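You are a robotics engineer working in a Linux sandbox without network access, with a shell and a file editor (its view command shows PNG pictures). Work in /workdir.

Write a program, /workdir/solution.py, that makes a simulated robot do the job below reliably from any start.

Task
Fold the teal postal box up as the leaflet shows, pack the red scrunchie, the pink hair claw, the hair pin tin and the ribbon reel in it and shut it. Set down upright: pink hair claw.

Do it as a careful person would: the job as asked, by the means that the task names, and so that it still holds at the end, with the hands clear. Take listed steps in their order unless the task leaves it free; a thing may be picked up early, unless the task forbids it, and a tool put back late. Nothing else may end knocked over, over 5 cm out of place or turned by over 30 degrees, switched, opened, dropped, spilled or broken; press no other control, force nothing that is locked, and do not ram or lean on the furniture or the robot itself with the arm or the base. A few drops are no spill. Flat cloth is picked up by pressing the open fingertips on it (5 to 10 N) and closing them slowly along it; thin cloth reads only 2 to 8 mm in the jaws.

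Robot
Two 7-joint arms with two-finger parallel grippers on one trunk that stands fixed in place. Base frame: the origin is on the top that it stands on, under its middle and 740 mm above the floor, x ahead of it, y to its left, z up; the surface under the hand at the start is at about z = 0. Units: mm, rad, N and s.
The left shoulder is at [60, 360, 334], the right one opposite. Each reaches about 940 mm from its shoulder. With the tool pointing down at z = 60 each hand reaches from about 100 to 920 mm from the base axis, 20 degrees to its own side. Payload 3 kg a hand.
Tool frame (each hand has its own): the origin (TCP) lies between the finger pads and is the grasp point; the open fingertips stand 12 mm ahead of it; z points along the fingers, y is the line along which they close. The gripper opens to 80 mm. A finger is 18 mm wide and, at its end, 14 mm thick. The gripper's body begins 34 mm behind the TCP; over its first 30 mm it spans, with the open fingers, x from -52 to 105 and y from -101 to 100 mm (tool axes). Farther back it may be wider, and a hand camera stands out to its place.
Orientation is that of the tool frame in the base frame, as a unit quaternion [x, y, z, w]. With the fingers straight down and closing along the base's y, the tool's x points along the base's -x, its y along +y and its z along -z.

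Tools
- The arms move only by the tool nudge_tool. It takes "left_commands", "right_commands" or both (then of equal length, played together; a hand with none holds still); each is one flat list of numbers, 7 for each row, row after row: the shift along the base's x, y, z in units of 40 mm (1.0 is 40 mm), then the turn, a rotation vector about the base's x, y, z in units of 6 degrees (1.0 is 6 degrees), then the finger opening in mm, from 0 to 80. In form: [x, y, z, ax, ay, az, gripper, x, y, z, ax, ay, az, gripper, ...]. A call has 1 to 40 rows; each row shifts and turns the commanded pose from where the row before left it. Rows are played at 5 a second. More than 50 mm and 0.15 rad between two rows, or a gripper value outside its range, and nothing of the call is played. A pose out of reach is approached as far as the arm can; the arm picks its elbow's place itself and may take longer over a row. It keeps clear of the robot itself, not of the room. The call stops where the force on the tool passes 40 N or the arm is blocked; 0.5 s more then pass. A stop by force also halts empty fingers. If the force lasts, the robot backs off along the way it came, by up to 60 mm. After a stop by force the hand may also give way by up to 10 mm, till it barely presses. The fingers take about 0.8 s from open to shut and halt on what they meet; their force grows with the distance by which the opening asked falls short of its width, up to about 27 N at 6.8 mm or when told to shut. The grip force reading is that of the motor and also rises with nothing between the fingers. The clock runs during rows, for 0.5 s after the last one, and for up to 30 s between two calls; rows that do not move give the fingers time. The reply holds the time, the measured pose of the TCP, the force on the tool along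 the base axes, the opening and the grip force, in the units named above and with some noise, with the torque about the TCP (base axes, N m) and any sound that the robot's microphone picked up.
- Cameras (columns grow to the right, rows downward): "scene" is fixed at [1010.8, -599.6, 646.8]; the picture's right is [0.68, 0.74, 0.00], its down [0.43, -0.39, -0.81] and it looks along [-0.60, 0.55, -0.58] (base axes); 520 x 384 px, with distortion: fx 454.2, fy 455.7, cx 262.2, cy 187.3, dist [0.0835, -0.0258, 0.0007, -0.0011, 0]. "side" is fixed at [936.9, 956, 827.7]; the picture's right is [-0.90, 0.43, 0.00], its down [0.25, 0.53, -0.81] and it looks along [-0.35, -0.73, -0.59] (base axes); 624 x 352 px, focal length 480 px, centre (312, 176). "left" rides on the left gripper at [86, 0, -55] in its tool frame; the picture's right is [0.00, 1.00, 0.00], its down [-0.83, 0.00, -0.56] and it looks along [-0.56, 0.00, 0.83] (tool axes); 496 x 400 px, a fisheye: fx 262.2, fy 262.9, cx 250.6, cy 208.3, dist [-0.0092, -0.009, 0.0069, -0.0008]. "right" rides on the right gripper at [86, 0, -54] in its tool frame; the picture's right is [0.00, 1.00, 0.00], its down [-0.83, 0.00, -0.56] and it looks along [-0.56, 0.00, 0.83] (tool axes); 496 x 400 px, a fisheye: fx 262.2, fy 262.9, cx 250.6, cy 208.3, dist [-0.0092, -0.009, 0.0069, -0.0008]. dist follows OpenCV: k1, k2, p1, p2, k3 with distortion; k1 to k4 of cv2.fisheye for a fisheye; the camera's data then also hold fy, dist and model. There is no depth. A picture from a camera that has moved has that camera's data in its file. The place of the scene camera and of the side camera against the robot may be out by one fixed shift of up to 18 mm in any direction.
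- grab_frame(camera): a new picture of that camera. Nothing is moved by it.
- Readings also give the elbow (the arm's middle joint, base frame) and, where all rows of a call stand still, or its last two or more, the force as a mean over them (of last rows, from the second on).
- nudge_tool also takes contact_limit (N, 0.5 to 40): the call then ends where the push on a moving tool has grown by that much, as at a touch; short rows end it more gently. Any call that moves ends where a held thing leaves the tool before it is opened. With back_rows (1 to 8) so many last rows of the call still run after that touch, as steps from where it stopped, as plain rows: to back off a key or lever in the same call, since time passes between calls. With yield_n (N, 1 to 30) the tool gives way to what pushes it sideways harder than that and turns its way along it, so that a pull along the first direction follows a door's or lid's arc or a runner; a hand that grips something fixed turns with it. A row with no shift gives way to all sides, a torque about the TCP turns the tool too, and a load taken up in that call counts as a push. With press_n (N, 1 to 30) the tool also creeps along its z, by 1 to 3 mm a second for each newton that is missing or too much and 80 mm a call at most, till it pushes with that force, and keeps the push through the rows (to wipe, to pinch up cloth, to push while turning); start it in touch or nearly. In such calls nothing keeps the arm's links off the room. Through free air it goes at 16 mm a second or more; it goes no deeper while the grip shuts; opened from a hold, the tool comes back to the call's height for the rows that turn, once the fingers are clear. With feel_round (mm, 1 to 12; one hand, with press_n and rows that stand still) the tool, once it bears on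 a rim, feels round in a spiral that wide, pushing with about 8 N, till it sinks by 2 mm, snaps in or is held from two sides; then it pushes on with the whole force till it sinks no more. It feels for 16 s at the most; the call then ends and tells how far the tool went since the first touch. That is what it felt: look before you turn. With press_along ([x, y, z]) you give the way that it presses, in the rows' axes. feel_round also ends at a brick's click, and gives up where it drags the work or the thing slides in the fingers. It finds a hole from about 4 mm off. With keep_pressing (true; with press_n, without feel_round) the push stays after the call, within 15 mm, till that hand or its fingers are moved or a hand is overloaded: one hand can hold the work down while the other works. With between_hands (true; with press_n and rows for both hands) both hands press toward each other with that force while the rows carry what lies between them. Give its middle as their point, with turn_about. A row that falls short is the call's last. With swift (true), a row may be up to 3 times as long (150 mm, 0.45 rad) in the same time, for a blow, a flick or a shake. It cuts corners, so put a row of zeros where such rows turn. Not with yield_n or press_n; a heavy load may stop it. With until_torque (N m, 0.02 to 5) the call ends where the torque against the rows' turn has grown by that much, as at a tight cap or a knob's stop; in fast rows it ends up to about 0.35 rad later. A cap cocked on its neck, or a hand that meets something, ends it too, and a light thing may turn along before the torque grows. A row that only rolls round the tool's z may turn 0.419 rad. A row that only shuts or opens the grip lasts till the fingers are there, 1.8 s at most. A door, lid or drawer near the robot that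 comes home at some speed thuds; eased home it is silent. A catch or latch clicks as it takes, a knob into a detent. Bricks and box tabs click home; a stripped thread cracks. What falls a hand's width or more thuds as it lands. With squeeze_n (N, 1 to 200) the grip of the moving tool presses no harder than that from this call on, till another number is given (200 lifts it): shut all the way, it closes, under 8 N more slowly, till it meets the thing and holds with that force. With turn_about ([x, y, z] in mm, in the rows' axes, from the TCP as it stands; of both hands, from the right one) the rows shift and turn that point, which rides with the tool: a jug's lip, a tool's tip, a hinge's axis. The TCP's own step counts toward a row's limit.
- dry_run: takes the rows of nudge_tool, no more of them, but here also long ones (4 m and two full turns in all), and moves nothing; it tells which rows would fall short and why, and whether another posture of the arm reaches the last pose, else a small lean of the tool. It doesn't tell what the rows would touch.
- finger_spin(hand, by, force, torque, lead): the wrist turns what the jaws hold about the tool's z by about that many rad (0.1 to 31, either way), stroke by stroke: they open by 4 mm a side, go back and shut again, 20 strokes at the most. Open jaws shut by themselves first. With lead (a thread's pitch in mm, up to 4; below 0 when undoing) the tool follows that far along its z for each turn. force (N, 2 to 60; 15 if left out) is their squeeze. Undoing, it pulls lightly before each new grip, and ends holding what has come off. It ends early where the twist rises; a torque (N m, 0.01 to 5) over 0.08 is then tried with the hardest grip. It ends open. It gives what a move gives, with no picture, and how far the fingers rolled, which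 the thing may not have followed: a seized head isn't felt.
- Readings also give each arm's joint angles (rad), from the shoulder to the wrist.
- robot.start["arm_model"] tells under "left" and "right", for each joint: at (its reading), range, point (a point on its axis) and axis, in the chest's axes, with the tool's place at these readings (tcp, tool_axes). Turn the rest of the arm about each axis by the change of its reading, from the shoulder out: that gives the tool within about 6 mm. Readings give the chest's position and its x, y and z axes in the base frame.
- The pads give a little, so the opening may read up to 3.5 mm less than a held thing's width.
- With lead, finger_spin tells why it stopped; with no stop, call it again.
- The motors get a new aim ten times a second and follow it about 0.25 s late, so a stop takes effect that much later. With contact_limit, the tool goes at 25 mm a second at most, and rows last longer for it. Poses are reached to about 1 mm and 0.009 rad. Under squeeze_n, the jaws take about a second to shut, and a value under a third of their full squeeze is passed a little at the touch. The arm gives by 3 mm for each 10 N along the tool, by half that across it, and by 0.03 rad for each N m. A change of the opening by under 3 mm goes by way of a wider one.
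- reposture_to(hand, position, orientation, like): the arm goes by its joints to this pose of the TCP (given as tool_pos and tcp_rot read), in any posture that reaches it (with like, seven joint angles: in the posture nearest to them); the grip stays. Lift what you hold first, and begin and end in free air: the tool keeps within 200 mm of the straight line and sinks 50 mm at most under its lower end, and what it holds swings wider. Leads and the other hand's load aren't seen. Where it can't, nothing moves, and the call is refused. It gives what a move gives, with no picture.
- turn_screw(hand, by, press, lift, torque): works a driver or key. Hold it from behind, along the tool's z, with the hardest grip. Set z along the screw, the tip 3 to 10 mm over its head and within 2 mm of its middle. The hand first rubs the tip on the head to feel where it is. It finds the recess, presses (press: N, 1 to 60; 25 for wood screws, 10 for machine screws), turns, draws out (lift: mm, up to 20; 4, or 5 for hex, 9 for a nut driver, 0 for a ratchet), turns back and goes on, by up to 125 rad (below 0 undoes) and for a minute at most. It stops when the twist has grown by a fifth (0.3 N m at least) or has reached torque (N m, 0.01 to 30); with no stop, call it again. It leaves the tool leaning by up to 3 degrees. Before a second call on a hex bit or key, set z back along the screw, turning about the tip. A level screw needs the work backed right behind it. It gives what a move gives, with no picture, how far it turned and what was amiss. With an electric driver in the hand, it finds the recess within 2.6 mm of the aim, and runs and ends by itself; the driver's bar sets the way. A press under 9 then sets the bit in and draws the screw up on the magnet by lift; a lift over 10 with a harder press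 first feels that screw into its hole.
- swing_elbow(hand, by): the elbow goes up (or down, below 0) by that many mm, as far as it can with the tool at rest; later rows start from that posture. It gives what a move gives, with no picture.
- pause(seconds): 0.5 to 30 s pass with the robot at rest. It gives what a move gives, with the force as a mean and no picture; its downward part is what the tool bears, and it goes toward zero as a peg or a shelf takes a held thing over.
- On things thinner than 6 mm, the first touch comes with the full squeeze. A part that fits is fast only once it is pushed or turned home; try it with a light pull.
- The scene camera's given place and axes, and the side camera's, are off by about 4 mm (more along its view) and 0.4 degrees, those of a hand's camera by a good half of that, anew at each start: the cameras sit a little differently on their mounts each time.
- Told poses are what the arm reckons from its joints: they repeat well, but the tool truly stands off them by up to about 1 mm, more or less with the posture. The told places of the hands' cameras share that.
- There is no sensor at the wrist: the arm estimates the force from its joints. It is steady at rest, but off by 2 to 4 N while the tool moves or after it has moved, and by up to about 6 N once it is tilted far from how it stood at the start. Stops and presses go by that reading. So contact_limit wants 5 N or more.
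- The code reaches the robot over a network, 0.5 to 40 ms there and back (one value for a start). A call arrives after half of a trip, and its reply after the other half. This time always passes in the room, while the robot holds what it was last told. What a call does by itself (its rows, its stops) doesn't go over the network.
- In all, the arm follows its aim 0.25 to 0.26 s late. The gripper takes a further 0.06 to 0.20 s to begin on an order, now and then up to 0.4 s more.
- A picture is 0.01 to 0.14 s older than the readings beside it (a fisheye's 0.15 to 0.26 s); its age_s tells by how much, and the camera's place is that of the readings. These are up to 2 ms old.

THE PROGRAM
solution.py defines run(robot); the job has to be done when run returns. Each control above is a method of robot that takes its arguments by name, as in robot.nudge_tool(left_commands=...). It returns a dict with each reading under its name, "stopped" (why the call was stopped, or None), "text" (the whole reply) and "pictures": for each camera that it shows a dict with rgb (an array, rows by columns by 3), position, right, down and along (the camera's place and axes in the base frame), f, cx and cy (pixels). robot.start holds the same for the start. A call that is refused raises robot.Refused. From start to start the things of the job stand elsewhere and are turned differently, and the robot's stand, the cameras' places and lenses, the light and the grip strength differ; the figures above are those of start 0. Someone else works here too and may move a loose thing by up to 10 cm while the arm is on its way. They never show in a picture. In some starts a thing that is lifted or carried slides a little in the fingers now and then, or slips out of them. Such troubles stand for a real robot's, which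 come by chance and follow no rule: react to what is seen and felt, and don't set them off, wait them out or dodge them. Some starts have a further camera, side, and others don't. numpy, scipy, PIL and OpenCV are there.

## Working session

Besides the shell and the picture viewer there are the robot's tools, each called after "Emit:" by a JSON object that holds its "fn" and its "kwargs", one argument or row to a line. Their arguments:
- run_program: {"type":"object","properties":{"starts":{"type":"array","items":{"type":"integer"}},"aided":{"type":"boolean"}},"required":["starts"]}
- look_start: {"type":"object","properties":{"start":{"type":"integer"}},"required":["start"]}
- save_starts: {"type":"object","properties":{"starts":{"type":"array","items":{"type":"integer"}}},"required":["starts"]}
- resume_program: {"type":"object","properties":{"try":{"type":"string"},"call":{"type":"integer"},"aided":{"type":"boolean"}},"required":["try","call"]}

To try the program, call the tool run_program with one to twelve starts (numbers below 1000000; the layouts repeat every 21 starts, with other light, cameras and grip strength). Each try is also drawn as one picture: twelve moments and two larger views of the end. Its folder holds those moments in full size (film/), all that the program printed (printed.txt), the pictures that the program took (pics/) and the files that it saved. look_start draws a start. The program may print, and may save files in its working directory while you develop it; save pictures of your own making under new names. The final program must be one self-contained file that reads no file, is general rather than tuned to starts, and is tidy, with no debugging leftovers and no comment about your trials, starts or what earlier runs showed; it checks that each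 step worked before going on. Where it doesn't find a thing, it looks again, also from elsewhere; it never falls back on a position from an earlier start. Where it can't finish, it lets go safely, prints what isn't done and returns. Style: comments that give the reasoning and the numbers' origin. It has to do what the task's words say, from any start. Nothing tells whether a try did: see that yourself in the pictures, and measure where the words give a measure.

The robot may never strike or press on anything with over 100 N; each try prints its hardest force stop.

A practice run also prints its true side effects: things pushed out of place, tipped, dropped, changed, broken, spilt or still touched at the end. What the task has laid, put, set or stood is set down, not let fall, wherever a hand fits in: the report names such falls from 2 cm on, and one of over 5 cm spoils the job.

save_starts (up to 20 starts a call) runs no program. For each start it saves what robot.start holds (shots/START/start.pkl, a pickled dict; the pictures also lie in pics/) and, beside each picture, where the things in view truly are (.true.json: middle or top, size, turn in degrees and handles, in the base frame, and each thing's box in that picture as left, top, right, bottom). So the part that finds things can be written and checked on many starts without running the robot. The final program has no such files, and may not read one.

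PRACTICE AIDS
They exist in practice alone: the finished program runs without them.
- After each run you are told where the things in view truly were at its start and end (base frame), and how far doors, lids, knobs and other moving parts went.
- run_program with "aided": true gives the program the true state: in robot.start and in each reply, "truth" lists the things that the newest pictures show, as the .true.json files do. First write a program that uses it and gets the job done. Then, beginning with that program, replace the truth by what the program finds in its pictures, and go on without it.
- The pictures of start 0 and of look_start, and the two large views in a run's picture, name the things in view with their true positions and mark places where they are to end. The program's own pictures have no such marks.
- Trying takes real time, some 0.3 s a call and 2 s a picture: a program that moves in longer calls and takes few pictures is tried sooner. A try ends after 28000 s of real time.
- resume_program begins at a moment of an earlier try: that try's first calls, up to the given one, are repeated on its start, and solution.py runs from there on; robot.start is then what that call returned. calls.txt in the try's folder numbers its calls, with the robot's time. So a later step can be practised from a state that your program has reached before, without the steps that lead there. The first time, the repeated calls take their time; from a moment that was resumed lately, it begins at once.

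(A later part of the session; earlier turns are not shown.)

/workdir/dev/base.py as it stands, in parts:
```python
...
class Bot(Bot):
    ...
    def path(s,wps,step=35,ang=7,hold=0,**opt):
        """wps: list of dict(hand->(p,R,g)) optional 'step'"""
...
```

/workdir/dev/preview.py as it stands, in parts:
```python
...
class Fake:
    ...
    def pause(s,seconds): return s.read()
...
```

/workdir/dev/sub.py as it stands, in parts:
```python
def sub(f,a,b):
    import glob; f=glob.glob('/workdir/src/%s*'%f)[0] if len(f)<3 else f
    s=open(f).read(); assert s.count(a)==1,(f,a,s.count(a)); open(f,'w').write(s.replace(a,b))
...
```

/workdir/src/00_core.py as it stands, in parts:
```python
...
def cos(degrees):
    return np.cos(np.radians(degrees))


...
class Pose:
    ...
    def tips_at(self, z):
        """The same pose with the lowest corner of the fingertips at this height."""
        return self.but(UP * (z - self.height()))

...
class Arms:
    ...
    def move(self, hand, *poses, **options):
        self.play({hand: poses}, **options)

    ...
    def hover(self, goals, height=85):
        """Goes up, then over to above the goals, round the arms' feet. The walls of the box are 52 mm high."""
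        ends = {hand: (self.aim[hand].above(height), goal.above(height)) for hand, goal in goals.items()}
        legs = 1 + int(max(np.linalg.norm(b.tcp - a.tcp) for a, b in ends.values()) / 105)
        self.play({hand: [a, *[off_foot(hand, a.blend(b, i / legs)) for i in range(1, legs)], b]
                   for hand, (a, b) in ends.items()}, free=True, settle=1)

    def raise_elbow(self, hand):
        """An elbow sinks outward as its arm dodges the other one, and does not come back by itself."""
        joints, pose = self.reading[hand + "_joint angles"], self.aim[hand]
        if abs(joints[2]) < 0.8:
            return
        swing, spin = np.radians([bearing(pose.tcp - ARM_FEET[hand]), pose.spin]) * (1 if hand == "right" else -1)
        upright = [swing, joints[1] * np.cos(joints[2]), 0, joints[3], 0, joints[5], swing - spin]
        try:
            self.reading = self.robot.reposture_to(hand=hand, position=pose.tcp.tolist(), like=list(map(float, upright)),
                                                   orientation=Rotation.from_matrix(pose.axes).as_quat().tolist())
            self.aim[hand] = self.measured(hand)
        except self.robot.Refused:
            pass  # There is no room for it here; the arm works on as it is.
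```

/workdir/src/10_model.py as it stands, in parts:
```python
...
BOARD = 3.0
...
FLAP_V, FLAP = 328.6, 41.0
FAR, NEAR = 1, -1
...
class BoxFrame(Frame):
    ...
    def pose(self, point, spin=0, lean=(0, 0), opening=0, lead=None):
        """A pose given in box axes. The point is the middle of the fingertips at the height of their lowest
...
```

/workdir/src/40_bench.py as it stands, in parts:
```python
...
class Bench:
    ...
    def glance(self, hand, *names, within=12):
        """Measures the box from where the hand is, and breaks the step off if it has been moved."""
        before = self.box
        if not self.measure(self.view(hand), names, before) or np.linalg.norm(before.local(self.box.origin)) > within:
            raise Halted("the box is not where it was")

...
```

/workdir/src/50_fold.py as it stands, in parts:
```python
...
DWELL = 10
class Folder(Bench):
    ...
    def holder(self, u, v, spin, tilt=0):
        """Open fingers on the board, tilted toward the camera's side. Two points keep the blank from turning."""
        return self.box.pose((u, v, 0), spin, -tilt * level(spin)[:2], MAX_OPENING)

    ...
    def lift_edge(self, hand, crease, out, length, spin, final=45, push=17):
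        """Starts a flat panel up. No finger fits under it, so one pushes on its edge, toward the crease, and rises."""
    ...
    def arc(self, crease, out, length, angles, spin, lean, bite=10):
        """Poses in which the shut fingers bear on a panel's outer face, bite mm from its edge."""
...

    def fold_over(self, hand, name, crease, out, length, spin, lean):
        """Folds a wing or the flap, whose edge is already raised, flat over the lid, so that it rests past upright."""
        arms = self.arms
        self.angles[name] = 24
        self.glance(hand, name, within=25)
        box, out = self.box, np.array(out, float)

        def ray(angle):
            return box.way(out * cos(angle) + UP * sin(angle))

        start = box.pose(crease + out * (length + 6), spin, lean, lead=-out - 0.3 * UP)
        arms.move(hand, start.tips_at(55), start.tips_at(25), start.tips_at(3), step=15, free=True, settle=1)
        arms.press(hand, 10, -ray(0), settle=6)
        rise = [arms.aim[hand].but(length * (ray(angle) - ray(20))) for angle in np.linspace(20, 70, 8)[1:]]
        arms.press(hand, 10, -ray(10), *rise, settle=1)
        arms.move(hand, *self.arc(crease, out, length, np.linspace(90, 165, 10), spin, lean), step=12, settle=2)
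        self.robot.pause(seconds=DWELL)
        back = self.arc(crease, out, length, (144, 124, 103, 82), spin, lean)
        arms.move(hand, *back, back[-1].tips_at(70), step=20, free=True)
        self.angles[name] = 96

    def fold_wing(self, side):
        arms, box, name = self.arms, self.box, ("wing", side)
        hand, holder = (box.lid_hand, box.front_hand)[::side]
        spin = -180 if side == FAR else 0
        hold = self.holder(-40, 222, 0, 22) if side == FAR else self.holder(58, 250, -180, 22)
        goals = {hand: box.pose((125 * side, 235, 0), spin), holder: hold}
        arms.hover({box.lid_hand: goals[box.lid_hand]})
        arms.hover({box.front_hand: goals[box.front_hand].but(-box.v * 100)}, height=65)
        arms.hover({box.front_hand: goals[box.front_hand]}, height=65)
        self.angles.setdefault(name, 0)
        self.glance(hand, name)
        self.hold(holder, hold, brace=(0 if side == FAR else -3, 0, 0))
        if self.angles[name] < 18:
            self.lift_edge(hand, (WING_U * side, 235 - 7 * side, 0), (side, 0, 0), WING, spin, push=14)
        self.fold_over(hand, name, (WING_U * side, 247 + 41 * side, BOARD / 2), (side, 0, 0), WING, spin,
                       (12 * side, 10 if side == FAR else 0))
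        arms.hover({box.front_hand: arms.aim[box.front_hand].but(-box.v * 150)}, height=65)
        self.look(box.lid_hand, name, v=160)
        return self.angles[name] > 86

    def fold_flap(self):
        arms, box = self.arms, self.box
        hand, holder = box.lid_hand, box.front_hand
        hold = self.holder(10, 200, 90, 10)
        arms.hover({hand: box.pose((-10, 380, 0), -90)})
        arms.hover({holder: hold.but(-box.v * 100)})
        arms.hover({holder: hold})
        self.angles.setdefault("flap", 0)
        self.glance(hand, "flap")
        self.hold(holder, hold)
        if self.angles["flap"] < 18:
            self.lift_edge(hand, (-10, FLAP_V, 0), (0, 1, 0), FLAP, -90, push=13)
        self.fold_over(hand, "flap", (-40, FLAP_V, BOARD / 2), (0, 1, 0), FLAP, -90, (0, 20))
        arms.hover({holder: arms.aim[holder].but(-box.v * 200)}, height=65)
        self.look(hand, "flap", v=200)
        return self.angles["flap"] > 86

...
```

```bash
cd /workdir && cat src/20_vision.py src/30_goods.py src/60_pack.py
```

```text
def sample(image, pixels):
    """The image at these (column, row) points, 0 outside it."""
    return ndimage.map_coordinates(image, [pixels[..., 1], pixels[..., 0]], order=1)


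class View:
    """A picture of a hand's fisheye camera.

    mount is the camera's error on its bracket: a shift (mm) and a turn (degrees) in its own axes. All views of a
    hand share the one array, so calibrating it corrects the earlier ones too.
    """

    def __init__(self, picture, mount):
        self.picture, self.mount = picture, mount
        self.rgb = cv2.GaussianBlur(picture["rgb"].astype(np.float32), (0, 0), 0.7)
        self.focal = np.array([picture["f"], picture["fy"]])
        self.centre = np.array([picture["cx"], picture["cy"]])
        self.angle = np.linspace(0, 1.4, 500)
        self.radius = self.angle * np.polyval([*picture["dist"][::-1], 1], self.angle ** 2)
        red, green, blue = np.moveaxis(self.rgb, 2, 0)
        # Colours are taken as shares of the brightness, which frees them of exposure and shadows; the 20 damps
        # the grain in dark parts. The board is then near 0.45, grey things near 0 and the table near -0.2.
        self.brightness = self.rgb.max(2) + 20
        self.teal = (green - red) / self.brightness
        self.board = (self.teal > 0.17) & (np.abs(blue - green) < 0.6 * (green - red))
        self.wood = ((red - blue) / self.brightness > 0.17) & (green > blue) & (red >= green)

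    def camera(self):
        axes = np.column_stack([self.picture[key] for key in ("right", "down", "along")])
        return (self.picture["position"] + axes @ self.mount[:3],
                axes @ Rotation.from_rotvec(self.mount[3:], degrees=True).as_matrix())

    def project(self, points):
        position, axes = self.camera()
        local = (points - position) @ axes
        off_axis = np.linalg.norm(local[..., :2], axis=-1, keepdims=True) + 1e-9
        radius = np.interp(np.arctan2(off_axis, local[..., 2:]), self.angle, self.radius)
        return self.centre + self.focal * local[..., :2] * radius / off_axis

    def on_level(self, pixels, z):
        """Where the rays of these pixels meet the level z."""
        position, axes = self.camera()
        flat = (np.asarray(pixels, float) - self.centre) / self.focal
        radius = np.linalg.norm(flat, axis=-1, keepdims=True) + 1e-9
        angle = np.interp(radius, self.radius, self.angle)
        rays = np.concatenate([flat / radius * np.sin(angle), np.cos(angle)], -1) @ axes.T
        return position + rays * (z - position[2]) / np.minimum(rays[..., 2:], -1e-3)

    def silhouette(self, outlines):
        mask = np.zeros(self.board.shape, np.uint8)
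        for outline in outlines:
            cv2.fillPoly(mask, [np.round(self.project(outline) * 16).astype(np.int32)], 1, shift=4)
        return mask.astype(np.float32)

    def evidence(self):
        """1 where the board shows, -1 where the table does, 0 where something may hide either."""
        return self.board.astype(np.float32) - self.wood


CELL = 5.0
GRID = np.stack(np.meshgrid(np.arange(-400, 1300, CELL), np.arange(-1100, 1100, CELL), [0.0], indexing="ij"),
                -1)[:, :, 0]


def cells(points):
    """Points of the table as (column, row) in maps that are laid out like GRID."""
    return ((np.asarray(points)[..., :2] - GRID[0, 0, :2]) / CELL)[..., ::-1]


def search_box(views, angles, headings, guess=None):
    """The pose, to a cell, in which the box covers the most board and the least table."""
    seen = np.clip(sum(sample(view.evidence(), view.project(GRID)) for view in views), -1, 1)
    half, best = int(400 / CELL), (-np.inf, None)
    for heading in headings:
        frame = Frame(guess.origin if guess else (0, 0), heading)
        stencil = np.zeros((2 * half + 1,) * 2, np.float32)
        for outline, _ in folded(angles):
            # What stands up hides the table beyond it, as seen from the camera.
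            cast = views[0].on_level(views[0].project(frame.place(outline)), 0) if guess else frame.place(outline)
            cv2.fillPoly(stencil, [np.round(cells(cast) - cells(frame.origin) + half).astype(np.int32)], 1)
        _, score, _, (column, row) = cv2.minMaxLoc(cv2.matchTemplate(seen, stencil, cv2.TM_CCORR))
        if score > best[0]:
            best = (score, BoxFrame(GRID[row + half, column + half], heading))
    return best[1]


def search_angle(view, box, angles, name, choices):
    """The crease angle that fits the picture best. Folded over its own board, a panel no longer changes the
    silhouette, so near ties go to the angle that was expected."""
    evidence = view.evidence()

    def score(angle):
        mask = view.silhouette([box.place(outline) for outline, _ in folded({**angles, name: angle})])
        return (mask * evidence).sum() - abs(angle - angles[name])

    return float(max(choices, key=score))


def match_edges(view, box, angles, reach):
    """Pairs points of the box's silhouette with the board's edge in the picture, within reach pixels across it.

    Returns their indices, the face of the board (1 or -1) that makes the silhouette there, the outward normals,
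    the edge's pixels, and how many of the points were not hidden by a hand.
    """
    shapes = folded(angles)
    rings = [view.project(box.place(outline)) for outline, _ in shapes]
    mask = view.silhouette([box.place(outline) for outline, _ in shapes])
    pixels = np.vstack(rings)
    normals = np.vstack([np.roll(ring, -1, 0) - np.roll(ring, 1, 0) for ring in rings])[:, ::-1] * (1, -1)
    normals /= np.linalg.norm(normals, axis=1, keepdims=True) + 1e-9
    inward = sample(mask, pixels - 2 * normals) - sample(mask, pixels + 2 * normals)
    normals *= np.sign(inward)[:, None]
    # The slits between panels are too narrow to give a clean edge.
    clear = sample(mask, pixels + 4 * normals) + sample(mask, pixels + 7 * normals) == 0
    inside = ((pixels > 8) & (pixels < np.array(mask.shape[::-1]) - 8)).all(1)
    index = np.flatnonzero((np.abs(inward) > 0.8) & clear & inside)
    to_face = np.vstack([view.project(box.place(outline + normal * BOARD / 2)) for outline, normal in shapes]) - pixels
    eye = box.local(view.camera()[0])
    faces = np.sign(np.concatenate([(eye - outline) @ normal for outline, normal in shapes]))[index, None]
    pixels, normals = pixels[index] + faces * to_face[index], normals[index]

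    steps = np.arange(-reach - 3, reach + 3.1, 0.5)
    lines = pixels[:, None] + steps[:, None] * normals[:, None]
    board = sample(view.board.astype(np.float32), lines)
    colour = sample(view.teal * view.brightness, lines)
    drop = colour[:, :-2] - colour[:, 2:]
    before, top, after = drop[:, 3:-5], drop[:, 4:-4], drop[:, 5:-3]
    # An edge is a steepest drop in colour with board 2.5 pixels before it and none as far after it.
    edge = (top > np.maximum(before, 2)) & (top >= after) & (board[:, :-10] > 0.5) & (board[:, 10:] < 0.5)
    offsets = np.where(edge, steps[5:-5] + 0.25 * (after - before) / np.maximum(2 * top - before - after, 1e-6), 1e3)
    offset, found = offsets[np.arange(len(index)), np.abs(offsets).argmin(1)], edge.any(1)
    shown = found | (sample(np.abs(view.evidence()), pixels[:, None] + [[-7], [-4]] * normals[:, None]).min(1) > 0.5)
    return index[found], faces[found], normals[found], (pixels + offset[:, None] * normals)[found], shown.sum()


def fit_box(views, box, angles, mounts=(), loose=()):
    """Fits the pose, the bent creases and, if given, the cameras' mounts to the board's edges.

    Creases given as just 0 or 90 are flat or locked and stay so; of the loose ones little is known. Returns the
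    pose, the angles and, for each view, the share of the silhouette that lies on an edge.
    """
    names = [name for name in angles if angles[name] not in (0, 90) or name in loose]
    expected = np.r_[box.origin[:2], box.heading, [angles[name] for name in names], np.zeros(6 * len(mounts))]
    # The mounts are good to about 2.5 mm and 0.25 degrees by the robot's data.
    doubt = np.r_[10, 10, 10, [40 if name in loose else 5 for name in names], [2.5, 2.5, 4, 0.25, 0.25, 0.25] * len(mounts)]

    def unpack(values):
        for mount, part in zip(mounts, values[3 + len(names):].reshape(-1, 6)):
            mount[:] = part
        return BoxFrame(values[:2], values[2]), {**angles, **dict(zip(names, values[3:]))}

    def misses(values):
        frame, bent = unpack(values)
        shapes = folded(bent)
        middle = np.vstack([outline for outline, _ in shapes])
        across = np.vstack([np.tile(normal * BOARD / 2, (len(outline), 1)) for outline, normal in shapes])
        return [((view.project(frame.place(middle[index] + faces * across[index])) - edge) * normals).sum(1)
                for view, (index, faces, normals, edge, _) in zip(views, matches)]

    values = expected.copy()
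    for reach in (24, 16, 10, 6, 4, 3, 2, 2):
        matches = [match_edges(view, *unpack(values), reach) for view in views]
        miss = np.concatenate(misses(values))
        slopes = np.column_stack([np.concatenate(misses(values + 0.01 * e)) - miss for e in np.eye(len(values))]) / 0.01
        change = np.zeros(len(values))
        for _ in range(6):
            # Neighbouring points err together, so each counts for little; far misses are other edges.
            weight = 0.3 / (1 + ((miss + slopes @ change) / (0.3 * reach)) ** 2) ** 2
            change = -np.linalg.solve(slopes.T * weight @ slopes + np.diag(doubt ** -2),
                                      slopes.T * weight @ miss + (values - expected) / doubt ** 2)
        values += change
    shares = [(np.abs(miss) < 1.5).sum() / max(match[-1], 60) for miss, match in zip(misses(values), matches)]
    return (*unpack(values), shares)


# The leaflet's stand: 420 mm wide and 193 deep; its face rises at 60 degrees from the front foot (v = -96.5) to the
# top edge. Its ten drawings are the landmarks, given across the face and up its slope.
LEAFLET_HALF = np.array([210.0, 96.5])
LEAFLET_TOP = np.array([0.0, 56.5, 265.0])
DRAWINGS = np.array([(across, -96.5 + up * cos(60), up * sin(60)) for across, up in (
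    (-157, 220), (-51, 230), (52, 232), (151, 239), (-155, 138), (-53, 140), (57, 140), (152, 145),
    (-102, 52), (102, 52))])


def find_leaflet(views):
    """The leaflet's frame, from the teal spots that lie as its drawings do, or None."""
    spots, seen_in = [], []
    for number, view in enumerate(views):
        # The pale drawings differ little from the paper, whose tint follows the light: try three thresholds.
        for threshold in (0.03, 0.08, 0.14):
            mask = cv2.morphologyEx((view.teal > threshold).astype(np.uint8), cv2.MORPH_OPEN, np.ones((3, 3)))
            _, _, stats, middles = cv2.connectedComponentsWithStats(mask)
            for middle in middles[(stats[:, 4] > 60) & (stats[:, 4] < 6000)]:
                spots.append([complex(*view.on_level(middle, z)[:2]) for z in DRAWINGS[:, 2]])
                seen_in.append(number)
    if not spots:
        return None
    spots, seen_in = np.array(spots), np.array(seen_in)
    marks = DRAWINGS[:, 0] + 1j * DRAWINGS[:, 1]
    best = (0, None)
    for heading in range(0, 360, 3):
        # Each pairing of a spot with a drawing votes for a centre; a drawing has one vote in each view.
        votes = spots - marks * np.exp(1j * np.radians(heading))
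        near = np.abs(votes - votes[:, 4:].reshape(-1, 1, 1)) < 13
        count = sum(near[:, seen_in == number].any(1).sum(1) for number in set(seen_in))
        if count.max() > best[0]:
            best = (count.max(), near[count.argmax()])
    if best[1].any(0).sum() < 6:
        return None
    seen, known = spots[best[1]], marks[np.nonzero(best[1])[1]]
    heading = np.angle(np.vdot(known - known.mean(), seen - seen.mean()))
    centre = seen.mean() - known.mean() * np.exp(1j * heading)
    return Frame((centre.real, centre.imag), np.degrees(heading))


SCRUNCHIE, CLAW, TIN, REEL = "red scrunchie", "pink hair claw", "hair pin tin", "ribbon reel"
# For each good: the height over the table of the part that is looked for (its middle, or the top of tin and reel),
# and its width between the fingers.
GOODS = {REEL: (25, 46), TIN: (23, 46), SCRUNCHIE: (15, 60), CLAW: (20, 24)}
FINE = 1.5


def ring(inner, outer):
    """A stencil of the points between two radii, in cells of FINE mm."""
    steps = FINE * np.arange(-int(outer / FINE), int(outer / FINE) + 1)
    radius = np.hypot(steps, steps[:, None])
    return ((radius >= inner) & (radius <= outer)).astype(np.uint8)


def mean_over(image, stencil):
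    return cv2.filter2D(image.astype(np.float32), -1, stencil / stencil.sum())


def likeness(name, rgb):
    """For a picture redrawn as from straight above: how well the good fits each point (about 1 where it lies),
    and which points may belong to it."""
    red, green, blue = colour = np.log(rgb + 10)
    if name == REEL:
        # A white flange, 46 mm across, round a dark 13 mm hole.
        white = rgb.min(0) + 10
        return 1.6 * (1 - cv2.dilate(rgb.max(0) + 10, ring(0, 3)) / cv2.erode(white, ring(11, 18))), None
    if name == TIN:
        # A dull olive label, 40 mm across; nearly all round it, what lies beyond is brighter or more teal.
        def around(radius):
            return np.array([np.roll(colour, np.round(radius / FINE * level(angle)[:2]).astype(int), (1, 2))
                             for angle in range(0, 360, 20)])

        olive = (2 * green > red + blue + 0.05) & (np.abs(red - green + 0.03) < 0.2)
        rise = around(25) - around(17)
        contrast = np.maximum(rise.max(1), 0.6 * (rise[:, 1] - rise[:, 0]))
        return 3 * np.sort(contrast, 0)[3] * mean_over(olive, ring(0, 18)), None
    scarlet = (red - green > 0.8) & (blue > green)
    if name == SCRUNCHIE:
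        return 1.3 * (mean_over(scarlet, ring(0, 30)) - mean_over(scarlet, ring(36, 44))), scarlet
    # The scrunchie's gloss and its blurred rim are pink too.
    gloss = cv2.dilate((mean_over(scarlet, ring(0, 12)) > 0.45).astype(np.uint8), ring(0, 8))
    pink = (red - green > 0.25) & (blue - green > 0.07) & (red > blue) & (gloss == 0)
    return 2 * (mean_over(pink, ring(0, 24)) - mean_over(pink, ring(36, 44))), pink


def find_good(view, name, near, within):
    """The good's frame, if it shows within that distance of a point. The claw's heading is that of its hinge."""
    steps = np.arange(-within - 45, within + 45, FINE)
    ground = np.stack(np.meshgrid(near[0] + steps, near[1] + steps, [GOODS[name][0]]), -1)[:, :, 0]
    pixels = view.project(ground)
    score, mask = likeness(name, np.array([sample(view.rgb[..., i], pixels) for i in range(3)]))
    score[np.hypot(steps, steps[:, None]) > within] = 0
    if score.max() < 0.5:
        return None
    apart = np.linalg.norm(ground - ground.reshape(-1, 3)[score.argmax()], axis=-1)
    if mask is None:
        return Frame(ground[(apart < 8) & (score > 0.7 * score.max())].mean(0), 0)
    shape = cv2.moments(cv2.convexHull(ground[mask & (apart < 42)][:, :2].astype(np.float32)))
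    return Frame((shape["m10"] / shape["m00"], shape["m01"] / shape["m00"]),
                 bearing((shape["mu20"] - shape["mu02"], 2 * shape["mu11"])) / 2)


def find_goods(views):
    """Rough places of all goods, or None. Red things lie on the floor too, so the scrunchie counts only with two
    of the others near it; one that is not seen will be looked for from there."""
    best = {}
    for view in views:
        scrunchie = find_good(view, SCRUNCHIE, view.camera()[0], 520)
        if scrunchie:
            seen = {name: find_good(view, name, scrunchie.origin, 200) for name in GOODS}
            best = max(best, {name: frame for name, frame in seen.items() if frame}, key=len)
    return {name: best.get(name, best[SCRUNCHIE]) for name in GOODS} if len(best) > 2 else None


# With the tips this high they pass over the tray's 12 mm rim, and the palm stays clear of the walls of the box.
GRIP_HEIGHT = 12.5
CARRY_HEIGHT = 72
CORNERS = {REEL: (-1, 1), TIN: (1, 1), SCRUNCHIE: (1, -1), CLAW: (-1, -1)}


class Packer(Folder):
    """Takes the goods from the tray to the box."""

    def choose_packer(self):
        """An arm works best about 400 mm from its foot; under 300 its elbow swings out behind the table."""
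        middle = np.mean([good.origin for good in self.goods.values()], 0)
        self.packer = min(HANDS, key=lambda hand: abs(np.linalg.norm(middle - ARM_FEET[hand]) - 400))
        self.vacated = []

    def eye_on(self, point, spin, height):
        """A pose whose camera is nearly over the point, as far as the arms' feet leave room for it."""
        pose = Pose(point + 35 * level(spin) + UP * height, spin, opening=MAX_OPENING)
        for hand in HANDS:
            pose = off_foot(hand, pose, 320 if hand == self.packer else 260)
        return pose

    def locate(self, name, spin, height):
        """Looks for a good where it was last, then from higher up and from other sides."""
        last = self.goods[name].origin
        easy = easy_spin(self.packer, last)
        for spin, height, within in ((spin, height, 150), (easy, 260, 250), (easy + 90, 330, 350), (easy - 90, 330, 350)):
            self.arms.hover({self.packer: self.eye_on(last, spin, height)}, height=height - TIP_AHEAD)
            if height > 100:
                self.arms.raise_elbow(self.packer)
            good = find_good(self.view(self.packer), name, last, within)
            if good:
                self.goods[name] = good
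                return np.linalg.norm(good.origin - last)
        raise Unfinished(f"the {name} was not found")

    def choose_grip(self, name):
        """The grip that is in reach and keeps the fingers farthest from the other goods. Close to an arm's foot
        the hand has to lean away from it, which it does about the line along which it closes."""
        good, opening = self.goods[name], min(GOODS[name][1] + 18, 72)
        easy = easy_spin(self.packer, good.origin)
        away = min((good.origin - foot for foot in ARM_FEET.values()), key=np.linalg.norm)
        others = np.array([frame.origin for frame in self.goods.values() if frame is not good] + self.vacated)

        def merit(spin):
            fingers = good.origin + np.outer((-1, 1), level(spin + 90)) * (opening + FINGER_THICK) / 2
            return min(np.linalg.norm(fingers - others[:, None], axis=2).min(), 65) - abs(spin - easy) / 10

        spins = good.heading + np.arange(-360, 361, 180) if name == CLAW else easy + np.arange(-90, 91, 15)
        for lean in (0, 20, 28):
            for spin in sorted(spins[np.abs(spins - easy) < 150], key=merit, reverse=True):
                pose = Pose(good.origin, spin, np.copysign(lean, away @ level(spin)) * level(spin), opening)
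                if self.arms.reaches(self.packer, pose.tips_at(GRIP_HEIGHT)):
                    return pose.tips_at(GRIP_HEIGHT)
        raise Unfinished(f"the {name} is out of reach")

    def carry(self, name, grip, goal, height):
        """Grips a good, carries it with the tips at this height and sets it down. Returns whether it arrived."""
        arms, hand = self.arms, self.packer
        arms.move(hand, grip.above(45), grip.above(45), free=True)
        arms.move(hand, grip, step=12, settle=1)
        try:
            grip, goal = grip.but(opening=0), goal.but(opening=0)
            arms.move(hand, grip, settle=3)
            arms.move(hand, grip.but(UP * 8), grip.above(height), goal.above(height), goal.above(height), goal.but(UP * 14),
                      step=25, carrying=True)
            if arms.width(hand) < (1 if name == SCRUNCHIE else 10):  # the scrunchie squashes to 2 mm
                return False
            try:
                arms.move(hand, goal, step=3, restarts=0, contact_limit=7)
            except Halted:
                pass  # It has slid in the fingers and stands sooner.
            loose = arms.aim[hand].but(opening=max(arms.width(hand), GOODS[name][1]) + 9)
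            arms.move(hand, loose, loose, loose.but(UP * 15), loose.above(CARRY_HEIGHT), free=True)
            return True
        finally:
            self.goods[name] = Frame(arms.aim[hand].tcp, arms.aim[hand].spin)

    def inside(self, name):
        """Whether a good lies clear of the strip along the walls into which the wings and the flap come down."""
        return np.abs(self.box.local(self.goods[name].origin)).max() < 78 - max(GOODS[name][1], 46) / 2

    def pack(self, name):
        hand, box = self.packer, self.box
        for _ in range(8):
            try:
                self.locate(name, easy_spin(hand, self.goods[name].origin), 150)
                if self.locate(name, self.choose_grip(name).spin, 100) > 10:
                    continue
                grip, start = self.choose_grip(name), self.goods[name].origin
                if grip.lean.any():
                    # A leaning hand does not fit into the box: the good first goes where it can be taken upright.
                    free = self.vacated[0] if self.vacated else start + 80 * unit([*grip.lean, 0])
                    self.carry(name, grip, grip.but(free - start), 48)
                    continue
                u, v = CORNERS[name]
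                # With the hand across the corner, the fingers open between the neighbours and the walls.
                goal = box.pose((36 * u, 36 * v, GRIP_HEIGHT - 1.5), 45 * u * v)
                easy = easy_spin(hand, goal.tcp)
                if self.carry(name, grip, Pose(goal.tcp, easy + wrap(goal.spin - easy, 180)), CARRY_HEIGHT):
                    self.vacated.append(start)
                    self.locate(name, self.arms.aim[hand].spin, 100)
                    if self.inside(name):
                        return True
            except Halted as reason:
                print(f"packing the {name}: {reason}")
                self.let_go()
        raise Unfinished(f"the {name} could not be packed")

    def all_packed(self):
        """Packs what is not in the box yet, and counts the goods in one picture."""
        self.look(self.packer, "back")
        view = self.view(self.packer)
        seen = {name: find_good(view, name, self.box.origin, 100) for name in GOODS}
        self.goods.update({name: good for name, good in seen.items() if good})
        missing = [name for name in GOODS if not (seen[name] and self.inside(name))]
        for name in missing:
            self.pack(name)
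        return not missing

    def clear_place(self, home):
        """Slides the shut box to the nearest free table beside the place where the leaflet belongs."""
        box, outline = self.box, patch(-105, 105, -105, 105)

        def overlap(frame, leaflet, margin):
            return (np.abs(leaflet.local(frame.place(outline))[:, :2]) < LEAFLET_HALF + margin).all(1).sum()

        if not overlap(box, home, 0):
            return True
        spots = [BoxFrame(point, box.heading) for point in patch(60, box.origin[0] + 100, -520, 520)]
        spots = [spot for spot in spots if not overlap(spot, home, 20) + overlap(spot, self.leaflet, 20)]
        goal = min(spots, key=lambda spot: 20 * self.covered(spot, outline) + np.linalg.norm(spot.origin - box.origin))
        hand = min(HANDS, key=lambda hand: abs(np.linalg.norm(goal.origin - ARM_FEET[hand]) - 520))
        self.view_box(hand, self.spin_of(hand))
        self.drag(goal, {hand: (0, 0, 90 if hand == box.front_hand else -90)}, z=WALL + BOARD)
        self.box = goal
        self.look(hand, "lid", v=0)
        return False
```

```bash
cd /workdir && cat dev/mk dev/brief dev/log dev/sub.py dev/state; ls dev src; cat dev/shim.py 2>/dev/null || ls src
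```

```text
cd /workdir; cat src/[0-8]*.py dev/shim.py dev/head.py - > solution.py; python3 -m py_compile solution.py
cd /workdir/runs; r=${1:--}; [ $r = - ] && r=$(ls | tail -1 | cut -c1-3); for d in $r*; do echo "== $d"; grep -v "would fall short\|  cal \|^PRINT.*stopped in" $d/log.txt | python3 -c "
import sys,re
o=''
for l in sys.stdin:
    m=re.match(r'#(\d+) t\d+ (\w)\w+:(\w+) (\S+) box (\S+) (\S+) (\S+)(?: err (\S+) (\S+) \S+)? (.*)',l); g=re.match(r'#(\d+) t\d+ .*?(\w+) \[.*moved (\d+)',l)
    if m and 'BAD' not in l and max(abs(float(m[8] or 0)),abs(float(m[9] or 0)))<4.5: o+='%s%s:%s '%(m[2],m[1],(m[3][-5:]+' ' if m[2]=='l' and not m[10].strip() else '')+m[10].strip()+(' @%s,%s'%(m[5],m[6]) if m[2]=='l' else ''))
    elif g and int(g[3])<10: o+='%s:%s '%(g[1],g[2][:5])
    else: o+='\n'+l.strip().replace('out of reach, approached as far as the arm can: ','')[:160]+'\n'
print(o.replace('\n\n','\n').strip())"; done
# log [run-prefix] [lines]
cd /workdir/runs; r=${1:--}; [ $r = - ] && r=$(ls | tail -1 | cut -c1-3); for d in $r*; do echo "== $d"; tail -n ${2:-40} $d/log.txt | cut -c1-170; done
def sub(f,a,b):
    import glob; f=glob.glob('/workdir/src/%s*'%f)[0] if len(f)<3 else f
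    s=open(f).read(); assert s.count(a)==1,(f,a,s.count(a)); open(f,'w').write(s.replace(a,b))
def method(f,name,new):
    import glob,re; f=glob.glob('/workdir/src/%s*'%f)[0]; s=open(f).read()
    m=re.search(r'^( *)def %s\(.*?\n(?=\n*(?:\1def |\1@|[^ \n])|\Z)'%name,s,re.S|re.M); open(f,'w').write(s[:m.start()]+new.lstrip('\n')+s[m.end():])
#!/usr/bin/env python3
# state RUN CALL: lines that restore the job as at the first picture after that call (else the last before)
import sys,glob,re; sys.path.insert(0,'/workdir/dev')
from pk import *
F=sorted(glob.glob('/workdir/runs/%s*/s[0-9]*.pkl'%sys.argv[1])); f=([x for x in F if int(re.search(r'/s(\d+)_',x)[1])>int(sys.argv[2])] or F[-1:])[0]
for h in('left','right'): print("    job.mounts[%r][:]=%s"%(h,L([x for x in F if h in x][-1])[2].round(3).tolist()))
_,_,_,b,A=L(f)[:5]; print("    job.box=BoxFrame(%s,%.2f); job.angles=%s; box=job.box; F,K=box.front_hand,box.lid_hand"%(b[0].round(2).tolist(),b[1],{k:round(float(v),1) for k,v in A.items()}))
dev:
base.py
brief
cl.py
core_old.py
e1.py
fold1.py
ft.py
geo.py
gt.py
h.py
head.py
jplot.py
kin.py
lay.py
layouts.json
log
m1.py
m2.py
maps
maps.py
mk
mont.py
near.py
ov.py
pair.py
pk.py
preview.py
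scan.py
shim.py
show.py
state
sub.py
tab.py
tr.py
vis.py

src:
00_core.py
10_model.py
20_vision.py
30_goods.py
40_bench.py
50_fold.py
60_pack.py
80_run.py

import builtins, pickle, time
np.set_printoptions(precision=1, suppress=True, linewidth=200)
NAMES=['left side','right side','left front ear','right front ear','left back ear','right back ear','front wall','wall top','inner wall','back wall','lid','left lid wing','right lid wing','lid flap']
SHORT=['LS','RS','LFE','RFE','LBE','RBE','FW','WT','IW','BW','LID','LW','RW','FL']
def log(*a):
    with open('log.txt','a') as f: builtins.print(*a,file=f)
class Spy:
    def __init__(s,r):
        s.r=r; s.T={}; s.start=r.start; s.Refused=r.Refused; s.n=0; s.last={}; s.hist=[]; s.strict=True; s.bad=0; s.fake=type(r).__name__=='Fake'; s.take(r.start)
    def take(s,d):
        for t in d.get('truth') or []: s.T[t['name'].replace('teal postal box ','')]=t
        N={t['name'].replace('teal postal box ','') for t in d.get('truth') or []}
        if 'lid' in N and 'back wall' not in N and 'teal postal box' in s.T:
            p=true_frame(s.T).local(s.T['lid']['pivot']); s.T['back wall']=dict(now=np.degrees(np.arctan2(p[2]-2*s.T['teal postal box']['centre'][2]+2,p[1]-96.6)),pivot=[0,0,0])
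        if d.get('stopped'): log('  STOP',s.n,d['stopped'].replace('(the readings are from after the stop)','').replace('; the commanded pose is now the measured one',''))
        for l in d.get('text','').split('\n'):
            if s.n and l.strip() and not l.startswith(('t:','left_','right_','chest','stopped in','played all','taken','stops so far','left joints','right joints','head pan','every row is','hardest press')) and 'pics/' not in l: log('  TXT',s.n,l[:260])
        if 'left_tool_pos' in d and not s.fake:
            pickle.dump((s.n,{k:v for k,v in d.items() if k not in('pictures','truth')}),open('hist.pkl','ab'))
        return d
    def __getattr__(s,k):
        f=getattr(s.r,k)
        def g(*a,**kw):
            s.n+=1; d=s.take(f(*a,**kw))
            if 'limit' in str(d.get('stopped')) and 'contact_limit' not in kw and s.strict: raise SystemExit
            s.bad+=('out of reach' in d.get('text','') or bool(d.get('stopped')))
            if s.strict and (s.bad>4 or s.T.get('teal postal box',{}).get('tilt',0)>6): log('ABORT'); raise SystemExit
            return d
        return g
def true_frame(T):
    B=T['teal postal box']; c=np.array(B['centre']); y=np.radians(B['yaw'])
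    P=[(0,0,*c[:2])]+[(u,v,*T[n]['pivot'][:2]) for n,u,v in(('left side',-91.6,0),('right side',91.6,0),('front wall',0,-96.5),('back wall',0,96.6)) if n in T and np.hypot(*(np.array(T[n]['pivot'])-c-turn(UP,B['yaw'])@[u,v,0])[:2])<2.5]
    P=np.array(P); a=P[:,0]+1j*P[:,1]; w=P[:,2]+1j*P[:,3]
    r=np.sum((w-w.mean())*np.conj(a-a.mean()))+3300*np.exp(1j*y); r/=abs(r); o=w.mean()-r*a.mean()
    return BoxFrame((o.real,o.imag),np.degrees(np.angle(r)))
def note(job,tag='',full=False):
    s=job.robot
    if s.fake: s.r.mark(tag); return
    d=job.arms.reading; txt=''; fr=getattr(job,'box',None)
    if 'teal postal box' in s.T:
        fr=true_frame(s.T); A={k:s.T[n]['now'] for k,n in zip(SHORT,NAMES) if n in s.T}
        txt="box %.0f %.0f %.1f"%(*fr.origin[:2],bearing(fr.u))+(' TILT%d'%s.T['teal postal box']['tilt'] if s.T['teal postal box']['tilt'] else '')+' '+' '.join('%s%.0f'%(k,v) for k,v in A.items() if full or abs(v-s.last.get(k,0))>0.9)
        for k,v in A.items():
            if abs(v-s.last.get(k,0))>0.9: s.last[k]=v
    if fr is not None:
        for k,h in(('F',fr.front_hand),('K',fr.lid_hand)):
            txt+=' |%s %.0f %.0f %.1f f %.0f %.0f %.0f g%.0f'%(k,*fr.local(job.arms.measured(h).tip_corners().mean(0)),*job.arms.force(h)@fr.axes,job.arms.width(h))
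    log('#%d t%.0f'%(s.n,d['t']),tag,txt)
def snap(job,*cams):
    for c in cams:
        d=job.robot.grab_frame(camera=c)
        if not job.robot.fake: pickle.dump((d['pictures'][c],dict(job.robot.T)),open('s%03d_%s.pkl'%(job.robot.n,c),'wb'))
def tab(job,tag=''):
    if job.robot.fake: return
    T=job.robot.T; f,w,i=[T[n]['now'] for n in('front wall','wall top','inner wall')]; d=lambda a:np.array([-cos(a),sin(a)])
    p=np.array([-96.5,1.5])+49*d(f)+6.8*d(f+w)+50.2*d(f+w+i); h=job.box.front_hand; fr=true_frame(T)
    log('#%d'%job.robot.n,tag,'FW%.1f WT%.1f IW%.1f tab %.1f %.1f'%(f,w,i,*p),'|F %.1f %.1f %.1f f %.0f %.0f %.0f g%.1f %.0fN'%(*fr.local(job.arms.measured(h).tip_corners().mean(0)),*job.arms.force(h)@fr.axes,job.arms.width(h),job.arms.reading[h+'_grasp_force']))

def true_angles(T,box):
    R,Lf=('right','left')[::box.mirror]; N={'front':'front wall','rim':'wall top','inner':'inner wall','back':'back wall','lid':'lid','flap':'lid flap'}
    for s,w in((1,R),(-1,Lf)): N.update({('side',s):w+' side',('ear',s,-1):w+' front ear',('ear',s,1):w+' back ear',('wing',s):w+' lid wing'})
    return {k:T[n]['now'] for k,n in N.items() if n in T}
def _view(self,hand):
    if self.robot.fake: return None
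    p=self.robot.grab_frame(camera=hand)['pictures'][hand]; b=self.box
    pickle.dump((p,dict(self.robot.T),self.mounts[hand].copy(),b and (b.origin,b.heading),dict(self.angles)),open('s%03d_%s.pkl'%(self.robot.n,hand),'wb'))
    return View(p,self.mounts[hand])
Bench.view=_view
_fit=fit_box; _sh=[0]
def fit_box(*a,**k):
    r=_fit(*a,**k); _sh[0]=r[2]
    if len(a)>3: log('  cal',r[0].origin,'%.1f'%r[0].heading,' '.join('%.2f'%x for x in r[2]),*a[3])
    return r
_measure=Bench.measure
def _m(self,view,names,box):
    import sys
    ok=_measure(self,view,names,box); T=self.robot.T; who=sys._getframe(1).f_code.co_name+':'+sys._getframe(2).f_code.co_name
    txt='#%d t%.0f %s %.2f box %.0f %.0f %.1f'%(self.robot.n,self.arms.reading['t'],who,_sh[0][0],*self.box.origin[:2],wrap(self.box.heading)); A={}
    if 'teal postal box' in T: f=true_frame(T); A=true_angles(T,f); txt+=' err %.1f %.1f %.1f'%(*f.local(self.box.origin)[:2],wrap(self.box.heading-f.heading))
    log(txt,' '.join('%s %.0f'%(n if isinstance(n,str) else n[0],self.angles[n])+('/%.0f'%A[n] if n in A else '') for n in names),'' if ok else 'BAD'); return ok
Bench.measure=_m
def print(*a): log('PRINT',*a); builtins.print(*a)
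def resume(robot,mounts=None):
    job=Job(Spy(robot))
    for c in('scene',): job.robot.grab_frame(camera=c)
    return job
_loc=Packer.locate
def _l(self,name,*a):
    r=_loc(self,name,*a); t=self.robot.T.get(name); g=self.goods[name]
    log('#%d t%.0f'%(self.robot.n,self.arms.reading['t']),name,g.origin[:2],'moved %.0f'%r,*(('err',g.origin[:2]-t['centre'][:2],'z',t['centre'][2],'tilt',t.get('tilt'),'%.0f'%wrap(g.heading-t['yaw'],180) if name==CLAW else '') if t else ())); return r
Packer.locate=_l
_re=Arms.raise_elbow
def _r(self,hand):
    a=self.reading; _re(self,hand); b=self.reading; k=hand+'_joint angles'
    if abs(a[k][2])>=.8: log('  elbow',self.robot.n,hand,np.array(a[k])[:3],np.array(b[k])[[0,1,2,4]],'%.1fs'%(b['t']-a['t']))
Arms.raise_elbow=_r
```

```bash
cd /workdir && cat dev/head.py && python3 - <<'E'
import sys; sys.path.insert(0,'dev')
from sub import *
sub('50','''    def fold_over(self, hand, name, crease, out, length, spin, lean):
        """Folds a wing or the flap, whose edge is already raised, flat over the lid, so that it rests past upright."""
        arms = self.arms
        self.angles[name] = 24
        self.glance(hand, name, within=25)
''','''    def fold_over(self, hand, name, crease, out, length, spin, lean, final):
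        """Folds a wing or the flap over the lid to the final angle, provided that its edge is already raised."""
        arms = self.arms
        self.angles[name] = 24
        self.glance(hand, name, within=25)
        if self.angles[name] < 10:
            return
''')
sub('50','''np.linspace(90, 165, 10), spin, lean), step=12, settle=2)
        self.robot.pause(seconds=DWELL)
        back = self.arc(crease, out, length, (144, 124, 103, 82), spin, lean)
        arms.move(hand, *back, back[-1].tips_at(70), step=20, free=True)
        self.angles[name] = 96
''','''np.linspace(90, final, 10), spin, lean), step=12, settle=2)
        self.robot.pause(seconds=DWELL)
        back = self.arc(crease, out, length, np.linspace(final, final / 2, 5)[1:], spin, lean)
        arms.move(hand, *back, back[-1].tips_at(70), step=20, free=True)
        self.angles[name] = 0.6 * final
''')
sub('50','(12 * side, 10 if side == FAR else 0))','(12 * side, 10 if side == FAR else 0), 161)')
sub('50','''        hold = self.holder(10, 200, 90, 10)
        arms.hover({hand: box.pose((-10, 380, 0), -90)})''','''        hold = self.holder(-8, 200, 90, 10)
        arms.hover({hand: box.pose((30, 380, 0), -90)})''')
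sub('50','self.lift_edge(hand, (-10, FLAP_V, 0)','self.lift_edge(hand, (30, FLAP_V, 0)')
sub('50','''        self.fold_over(hand, "flap", (-40, FLAP_V, BOARD / 2), (0, 1, 0), FLAP, -90, (0, 20))''','''        # The flap is left short of upright: it is its spring against the front wall that keeps the lid down.
        self.fold_over(hand, "flap", (-40, FLAP_V, BOARD / 2), (0, 1, 0), FLAP, -90, (0, 20), 135)''')
sub('50','return self.angles["flap"] > 86','return self.angles["flap"] > 70')
sub('00','upright = [swing, joints[1] * np.cos(joints[2]), 0, joints[3], 0, joints[5], swing - spin]','upright = [swing - 0.4, joints[1] * np.cos(joints[2]), 0.4, joints[3], 0, joints[5], swing - spin]')
E
python3 dev/state 078_start2 256; sh dev/brief 078; sed -n 250,262p runs/078_start2*/calls.txt | cut -c1-150
```

```text
Job=globals().get('Job',Packer)
def run(robot):
    job=Job(Spy(robot)); a=job.arms
    job.mounts['left'][:]=[-0.302, 0.486, -0.416, -0.078, 0.068, 0.028]
    job.mounts['right'][:]=[-1.603, -3.249, 0.041, 0.048, 0.063, 0.052]
    job.box=BoxFrame([486.29, 31.92, 0.0],179.34); job.angles={('side', 1): 90.0, ('side', -1): 90.0, ('ear', 1, -1): 90.0, ('ear', -1, -1): 90.0, ('ear', 1, 1): 84.1, ('ear', -1, 1): 84.0, 'front': 90.0, 'rim': 90.0, 'inner': 90.0, ('wing', -1): 107.9, ('wing', 1): 95.9, 'flap': 0.0}; box=job.box; F,K=box.front_hand,box.lid_hand
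== 078_start2
l36:blank  @483,-48 
elbow 48 left [-0.   0.4  1. ] [ 0.9  0.2 -0.  -0.2] 2.4s
g51:side 0/0 g68:side 36/35 l75:side 87/84 @481,-47 g79:side 1/0 g96:side 33/29 
elbow 103 right [-0.4 -0.2  1. ] [ 0.4 -0.1  0.2 -0.2] 2.1s
l104:side 85/82 @483,-49 g107: l120:ear 81/79 ear 84/79 @482,-48 g123: l140:ear 84/85 ear 84/86 @479,-51 g143: g160:inner 11/10 
STOP 175 stopped in row 3 (left hand): the held thing left the tool
STOP 177 stopped in row 5 (left hand): the held thing left the tool
TXT 185 heard: click, click
l196:tow  @488,31 g200:wing 0/0 g217:wing 29/27 l226:wing 102/98 @490,34 g230:wing 0/2 g247:wing 31/29 l256:wing 96/96 @486,32 g260:flap 0/0 g272:flap 21/19 
elbow 281 right [-1.8  0.1  2.3] [ 0.3 -0.1  0.2 -0.2] 4.3s
l282:flap 101/99 @492,30 
#296 t698 look:raise_back 0.43 box 492 30 179.4 err 1.2 -0.2 -0.3 back 40/40 BAD
l298:back 39/39 @489,29 l300:back 40/40 @489,30 303:reel 306:reel 315:reel 317:tin 320:tin 329:tin 
elbow 331 right [0.4 0.2 1.1] [ 0.4  0.2  1.1 -0.3] 0.0s
332:scrun 335:scrun 344:scrun 
elbow 346 right [0.2 0.3 1.3] [ 0.2  0.3  1.3 -0.5] 0.0s
#347 t770 pink hair claw [101.1 233. ] moved 18 err [1.1 1. ] z 19.0 tilt 0 1
354:claw 
elbow 365 right [0.1 0.6 1.2] [ 1.3  0.2  0.  -0. ] 2.7s
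366:claw 369:claw 378:claw l380:back 40/40 @489,31 l397:lid 4/56 @489,29 
STOP 404 stopped in row 3 (left hand): the force on the tool passed its limit at 40 N
STOP 405 stopped in row 2 (left hand): the force on the tool passed its limit at 40 N
elbow 408 right [ 1.2 -0.4 -1.1] [ 0.1 -0.2 -0.1 -0. ] 2.5s
#409 t881 look:insist 0.12 box 489 29 -180.0 err -2.5 9.5 0.0  BAD
#411 t884 look:insist 0.37 box 489 29 -180.0 err -2.4 9.4 0.1  BAD
#413 t888 look:insist 0.39 box 489 29 -180.0 err -2.5 9.5 0.0  BAD
PRINT FAILED the box was lost from sight
#414 t888 end real 957 box 492 38 0.0 LS90 RS90 LFE90 RFE90 LBE89 RBE90 FW89 WT85 IW94 BW54 LID59 LW96 RW98 FL98 |F -2 50 402.0 f 1 0 -0 g80 |K 18 380 245.8 f 0
== 078_start5
#13 t25 look:bring_blank 0.74 box 529 69 5.1 err 0.5 -4.9 -0.2
g27:side 0/0 
#44 t80 glance:raise_side 0.89 box 521 69 4.3 err -4.7 -2.0 0.0 side 38/36
l51:side 86/83 @524,71 g55:side 0/0 
STOP 68 stopped in row 4 (left hand): the force on the tool passed its limit at 40 N
g74:side 27/24 l81:side 86/82 @536,73 g84: l97:ear 79/79 ear 84/79 @535,75 g100: l117:ear 93/86 ear 84/87 @535,72 g120: g137:inner 14/20 
TXT 161 heard: click, click
l172:tow  @530,-12 g176:wing 0/0 
STOP 186 stopped in row 1 (left hand): the force on the tool passed its limit at 40 N
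g190:wing 0/1 l199:wing 61/1 @535,-12 g203:wing 0/1 g220:wing 27/24 l229:wing 102/97 @537,-12 g233:wing 0/1 g245:wing 24/22 
elbow 254 left [-0.5 -0.2  0.9] [ 0.3 -0.1  0.1 -0.2] 2.0s
l255:wing 94/96 @533,-9 g259:flap 0/1 
STOP 268 stopped in row 9 (right hand): the arm was blocked (hand on something outside)
TXT 268 the left forearm leant on something, up to 12 N
TXT 269 the right forearm leant on something, up to 12 N
TXT 270 the right forearm leant on something, up to 12 N
STOP 275 stopped in row 10 (left hand): the arm was blocked (arm near the other arm)
TXT 275 the left forearm leant on something, up to 8 N
l279:nsist  @537,-6 g283:flap 0/0 g295:flap 21/18 l304:flap 101/99 @538,-8 
#318 t705 look:raise_back 0.42 box 538 -8 3.7 err -0.5 -0.9 -0.3 back 40/40 BAD
l320:back 39/39 @537,-9 
#322 t712 look:all_packed 0.43 box 537 -9 3.6 err -2.2 -1.3 -0.3 back 39/40 BAD
l324:back 39/39 @537,-9 327:reel 330:reel 
TXT 335 right hand row 15 (row 15: the arm would meet the other arm; short by 14.0 mm and 0.087 rad)
PRINT packing the ribbon reel: the arm can: row 15 (row 15: the arm would meet the other arm; short by 14.0 mm and 0.087 rad)
TXT 337 right hand row 3 (row 3: the arm would meet the other arm; short by 11.0 mm and 0.0 rad)
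TXT 338 right hand row 1 (row 1: the arm would meet the other arm; short by 31.0 mm and 0.0 rad)
PRINT packing the ribbon reel: the arm can: row 1 (row 1: the arm would meet the other arm; short by 31.0 mm and 0.0 rad)
TXT 340 right hand row 2 (row 2: the arm would meet the other arm; short by 4.0 mm and 0.0 rad)
TXT 341 right hand row 1 (row 1: the arm would meet the other arm; short by 15.0 mm and 0.0 rad)
TXT 342 right hand row 1 (row 1: the arm would meet the other arm; short by 31.0 mm and 0.0 rad)
PRINT packing the ribbon reel: the arm can: row 1 (row 1: the arm would meet the other arm; short by 31.0 mm and 0.0 rad)
TXT 344 right hand row 2 (row 2: the arm would meet the other arm; short by 4.0 mm and 0.0 rad)
TXT 345 right hand row 1 (row 1: the arm would meet the other arm; short by 14.0 mm and 0.0 rad)
TXT 346 right hand row 1 (row 1: the arm would meet the other arm; short by 30.0 mm and 0.0 rad)
PRINT packing the ribbon reel: the arm can: row 1 (row 1: the arm would meet the other arm; short by 30.0 mm and 0.0 rad)
TXT 348 right hand row 2 (row 2: the arm would meet the other arm; short by 4.0 mm and 0.0 rad)
TXT 349 right hand row 1 (row 1: the arm would meet the other arm; short by 14.0 mm and 0.0 rad)
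TXT 350 right hand row 1 (row 1: the arm would meet the other arm; short by 30.0 mm and 0.0 rad)
PRINT packing the ribbon reel: the arm can: row 1 (row 1: the arm would meet the other arm; short by 30.0 mm and 0.0 rad)
TXT 352 right hand row 2 (row 2: the arm would meet the other arm; short by 4.0 mm and 0.0 rad)
TXT 353 right hand row 1 (row 1: the arm would meet the other arm; short by 14.0 mm and 0.0 rad)
TXT 354 right hand row 1 (row 1: the arm would meet the other arm; short by 30.0 mm and 0.0 rad)
PRINT packing the ribbon reel: the arm can: row 1 (row 1: the arm would meet the other arm; short by 30.0 mm and 0.0 rad)
TXT 356 right hand row 2 (row 2: the arm would meet the other arm; short by 4.0 mm and 0.0 rad)
TXT 357 right hand row 1 (row 1: the arm would meet the other arm; short by 14.0 mm and 0.0 rad)
TXT 358 right hand row 1 (row 1: the arm would meet the other arm; short by 30.0 mm and 0.0 rad)
PRINT packing the ribbon reel: the arm can: row 1 (row 1: the arm would meet the other arm; short by 30.0 mm and 0.0 rad)
TXT 360 right hand row 2 (row 2: the arm would meet the other arm; short by 4.0 mm and 0.0 rad)
TXT 361 right hand row 1 (row 1: the arm would meet the other arm; short by 14.0 mm and 0.0 rad)
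TXT 362 right hand row 1 (row 1: the arm would meet the other arm; short by 30.0 mm and 0.0 rad)
PRINT packing the ribbon reel: the arm can: row 1 (row 1: the arm would meet the other arm; short by 30.0 mm and 0.0 rad)
TXT 364 right hand row 2 (row 2: the arm would meet the other arm; short by 4.0 mm and 0.0 rad)
TXT 365 right hand row 1 (row 1: the arm would meet the other arm; short by 13.0 mm and 0.0 rad)
PRINT FAILED the ribbon reel could not be packed
#366 t756 end real 799 box 539 -7 4.0 LS89 RS89 LFE90 RFE90 LBE89 RBE89 FW90 WT81 IW98 BW40 LID15 LW97 RW96 FL88 |F -63 -16 78.7 f -2 2 0 g80 |K -3 40 333.9 f -
250 555.0 s nudge_tool
251 557.9 s nudge_tool
252 568.5 s pause
253 570.4 s nudge_tool
254 572.8 s nudge_tool
255 576.1 s nudge_tool
256 576.1 s grab_frame
257 580.5 s nudge_tool
258 584.6 s nudge_tool
259 586.2 s nudge_tool
260 586.2 s grab_frame
261 587.9 s nudge_tool
262 589.2 s nudge_tool
```

```bash
cd /workdir && grep -H "BW[89][0-9].* LID[89]" runs/*/log.txt | cut -c1-200 | tail -30; grep -il "click" runs/*/log.txt | tail -3
```

```text
runs/064_start4/log.txt:#18 t537 up box 546 -23 4.0 BW89 LID91 |F 1 -122 61.4 f -1 3 -1 g60 |K 2 -47 62.0 f 0 -2 1 g60
runs/064_start4/log.txt:#20 t540 end box 546 -23 4.0 LS90 RS89 FW89 WT88 IW91 BW89 LID91 LW88 RW94 FL97 |F 1 -122 61.4 f -1 2 -0 g60 |K 1 2 211.5 f -0 -0 -2 g60
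runs/074_start3/log.txt:#468 t909 end box 558 -12 -2.9 LS89 RS89 LFE90 RFE90 LBE89 RBE89 FW90 WT76 IW102 BW89 LID84 LW96 RW95 FL102 |F 1 -123 61.5 f 0 1 0 g60 |K -0 -41 71.9 f 0 -0 2 g60
runs/077_start5/log.txt
runs/078_start2/log.txt
runs/078_start5/log.txt
```

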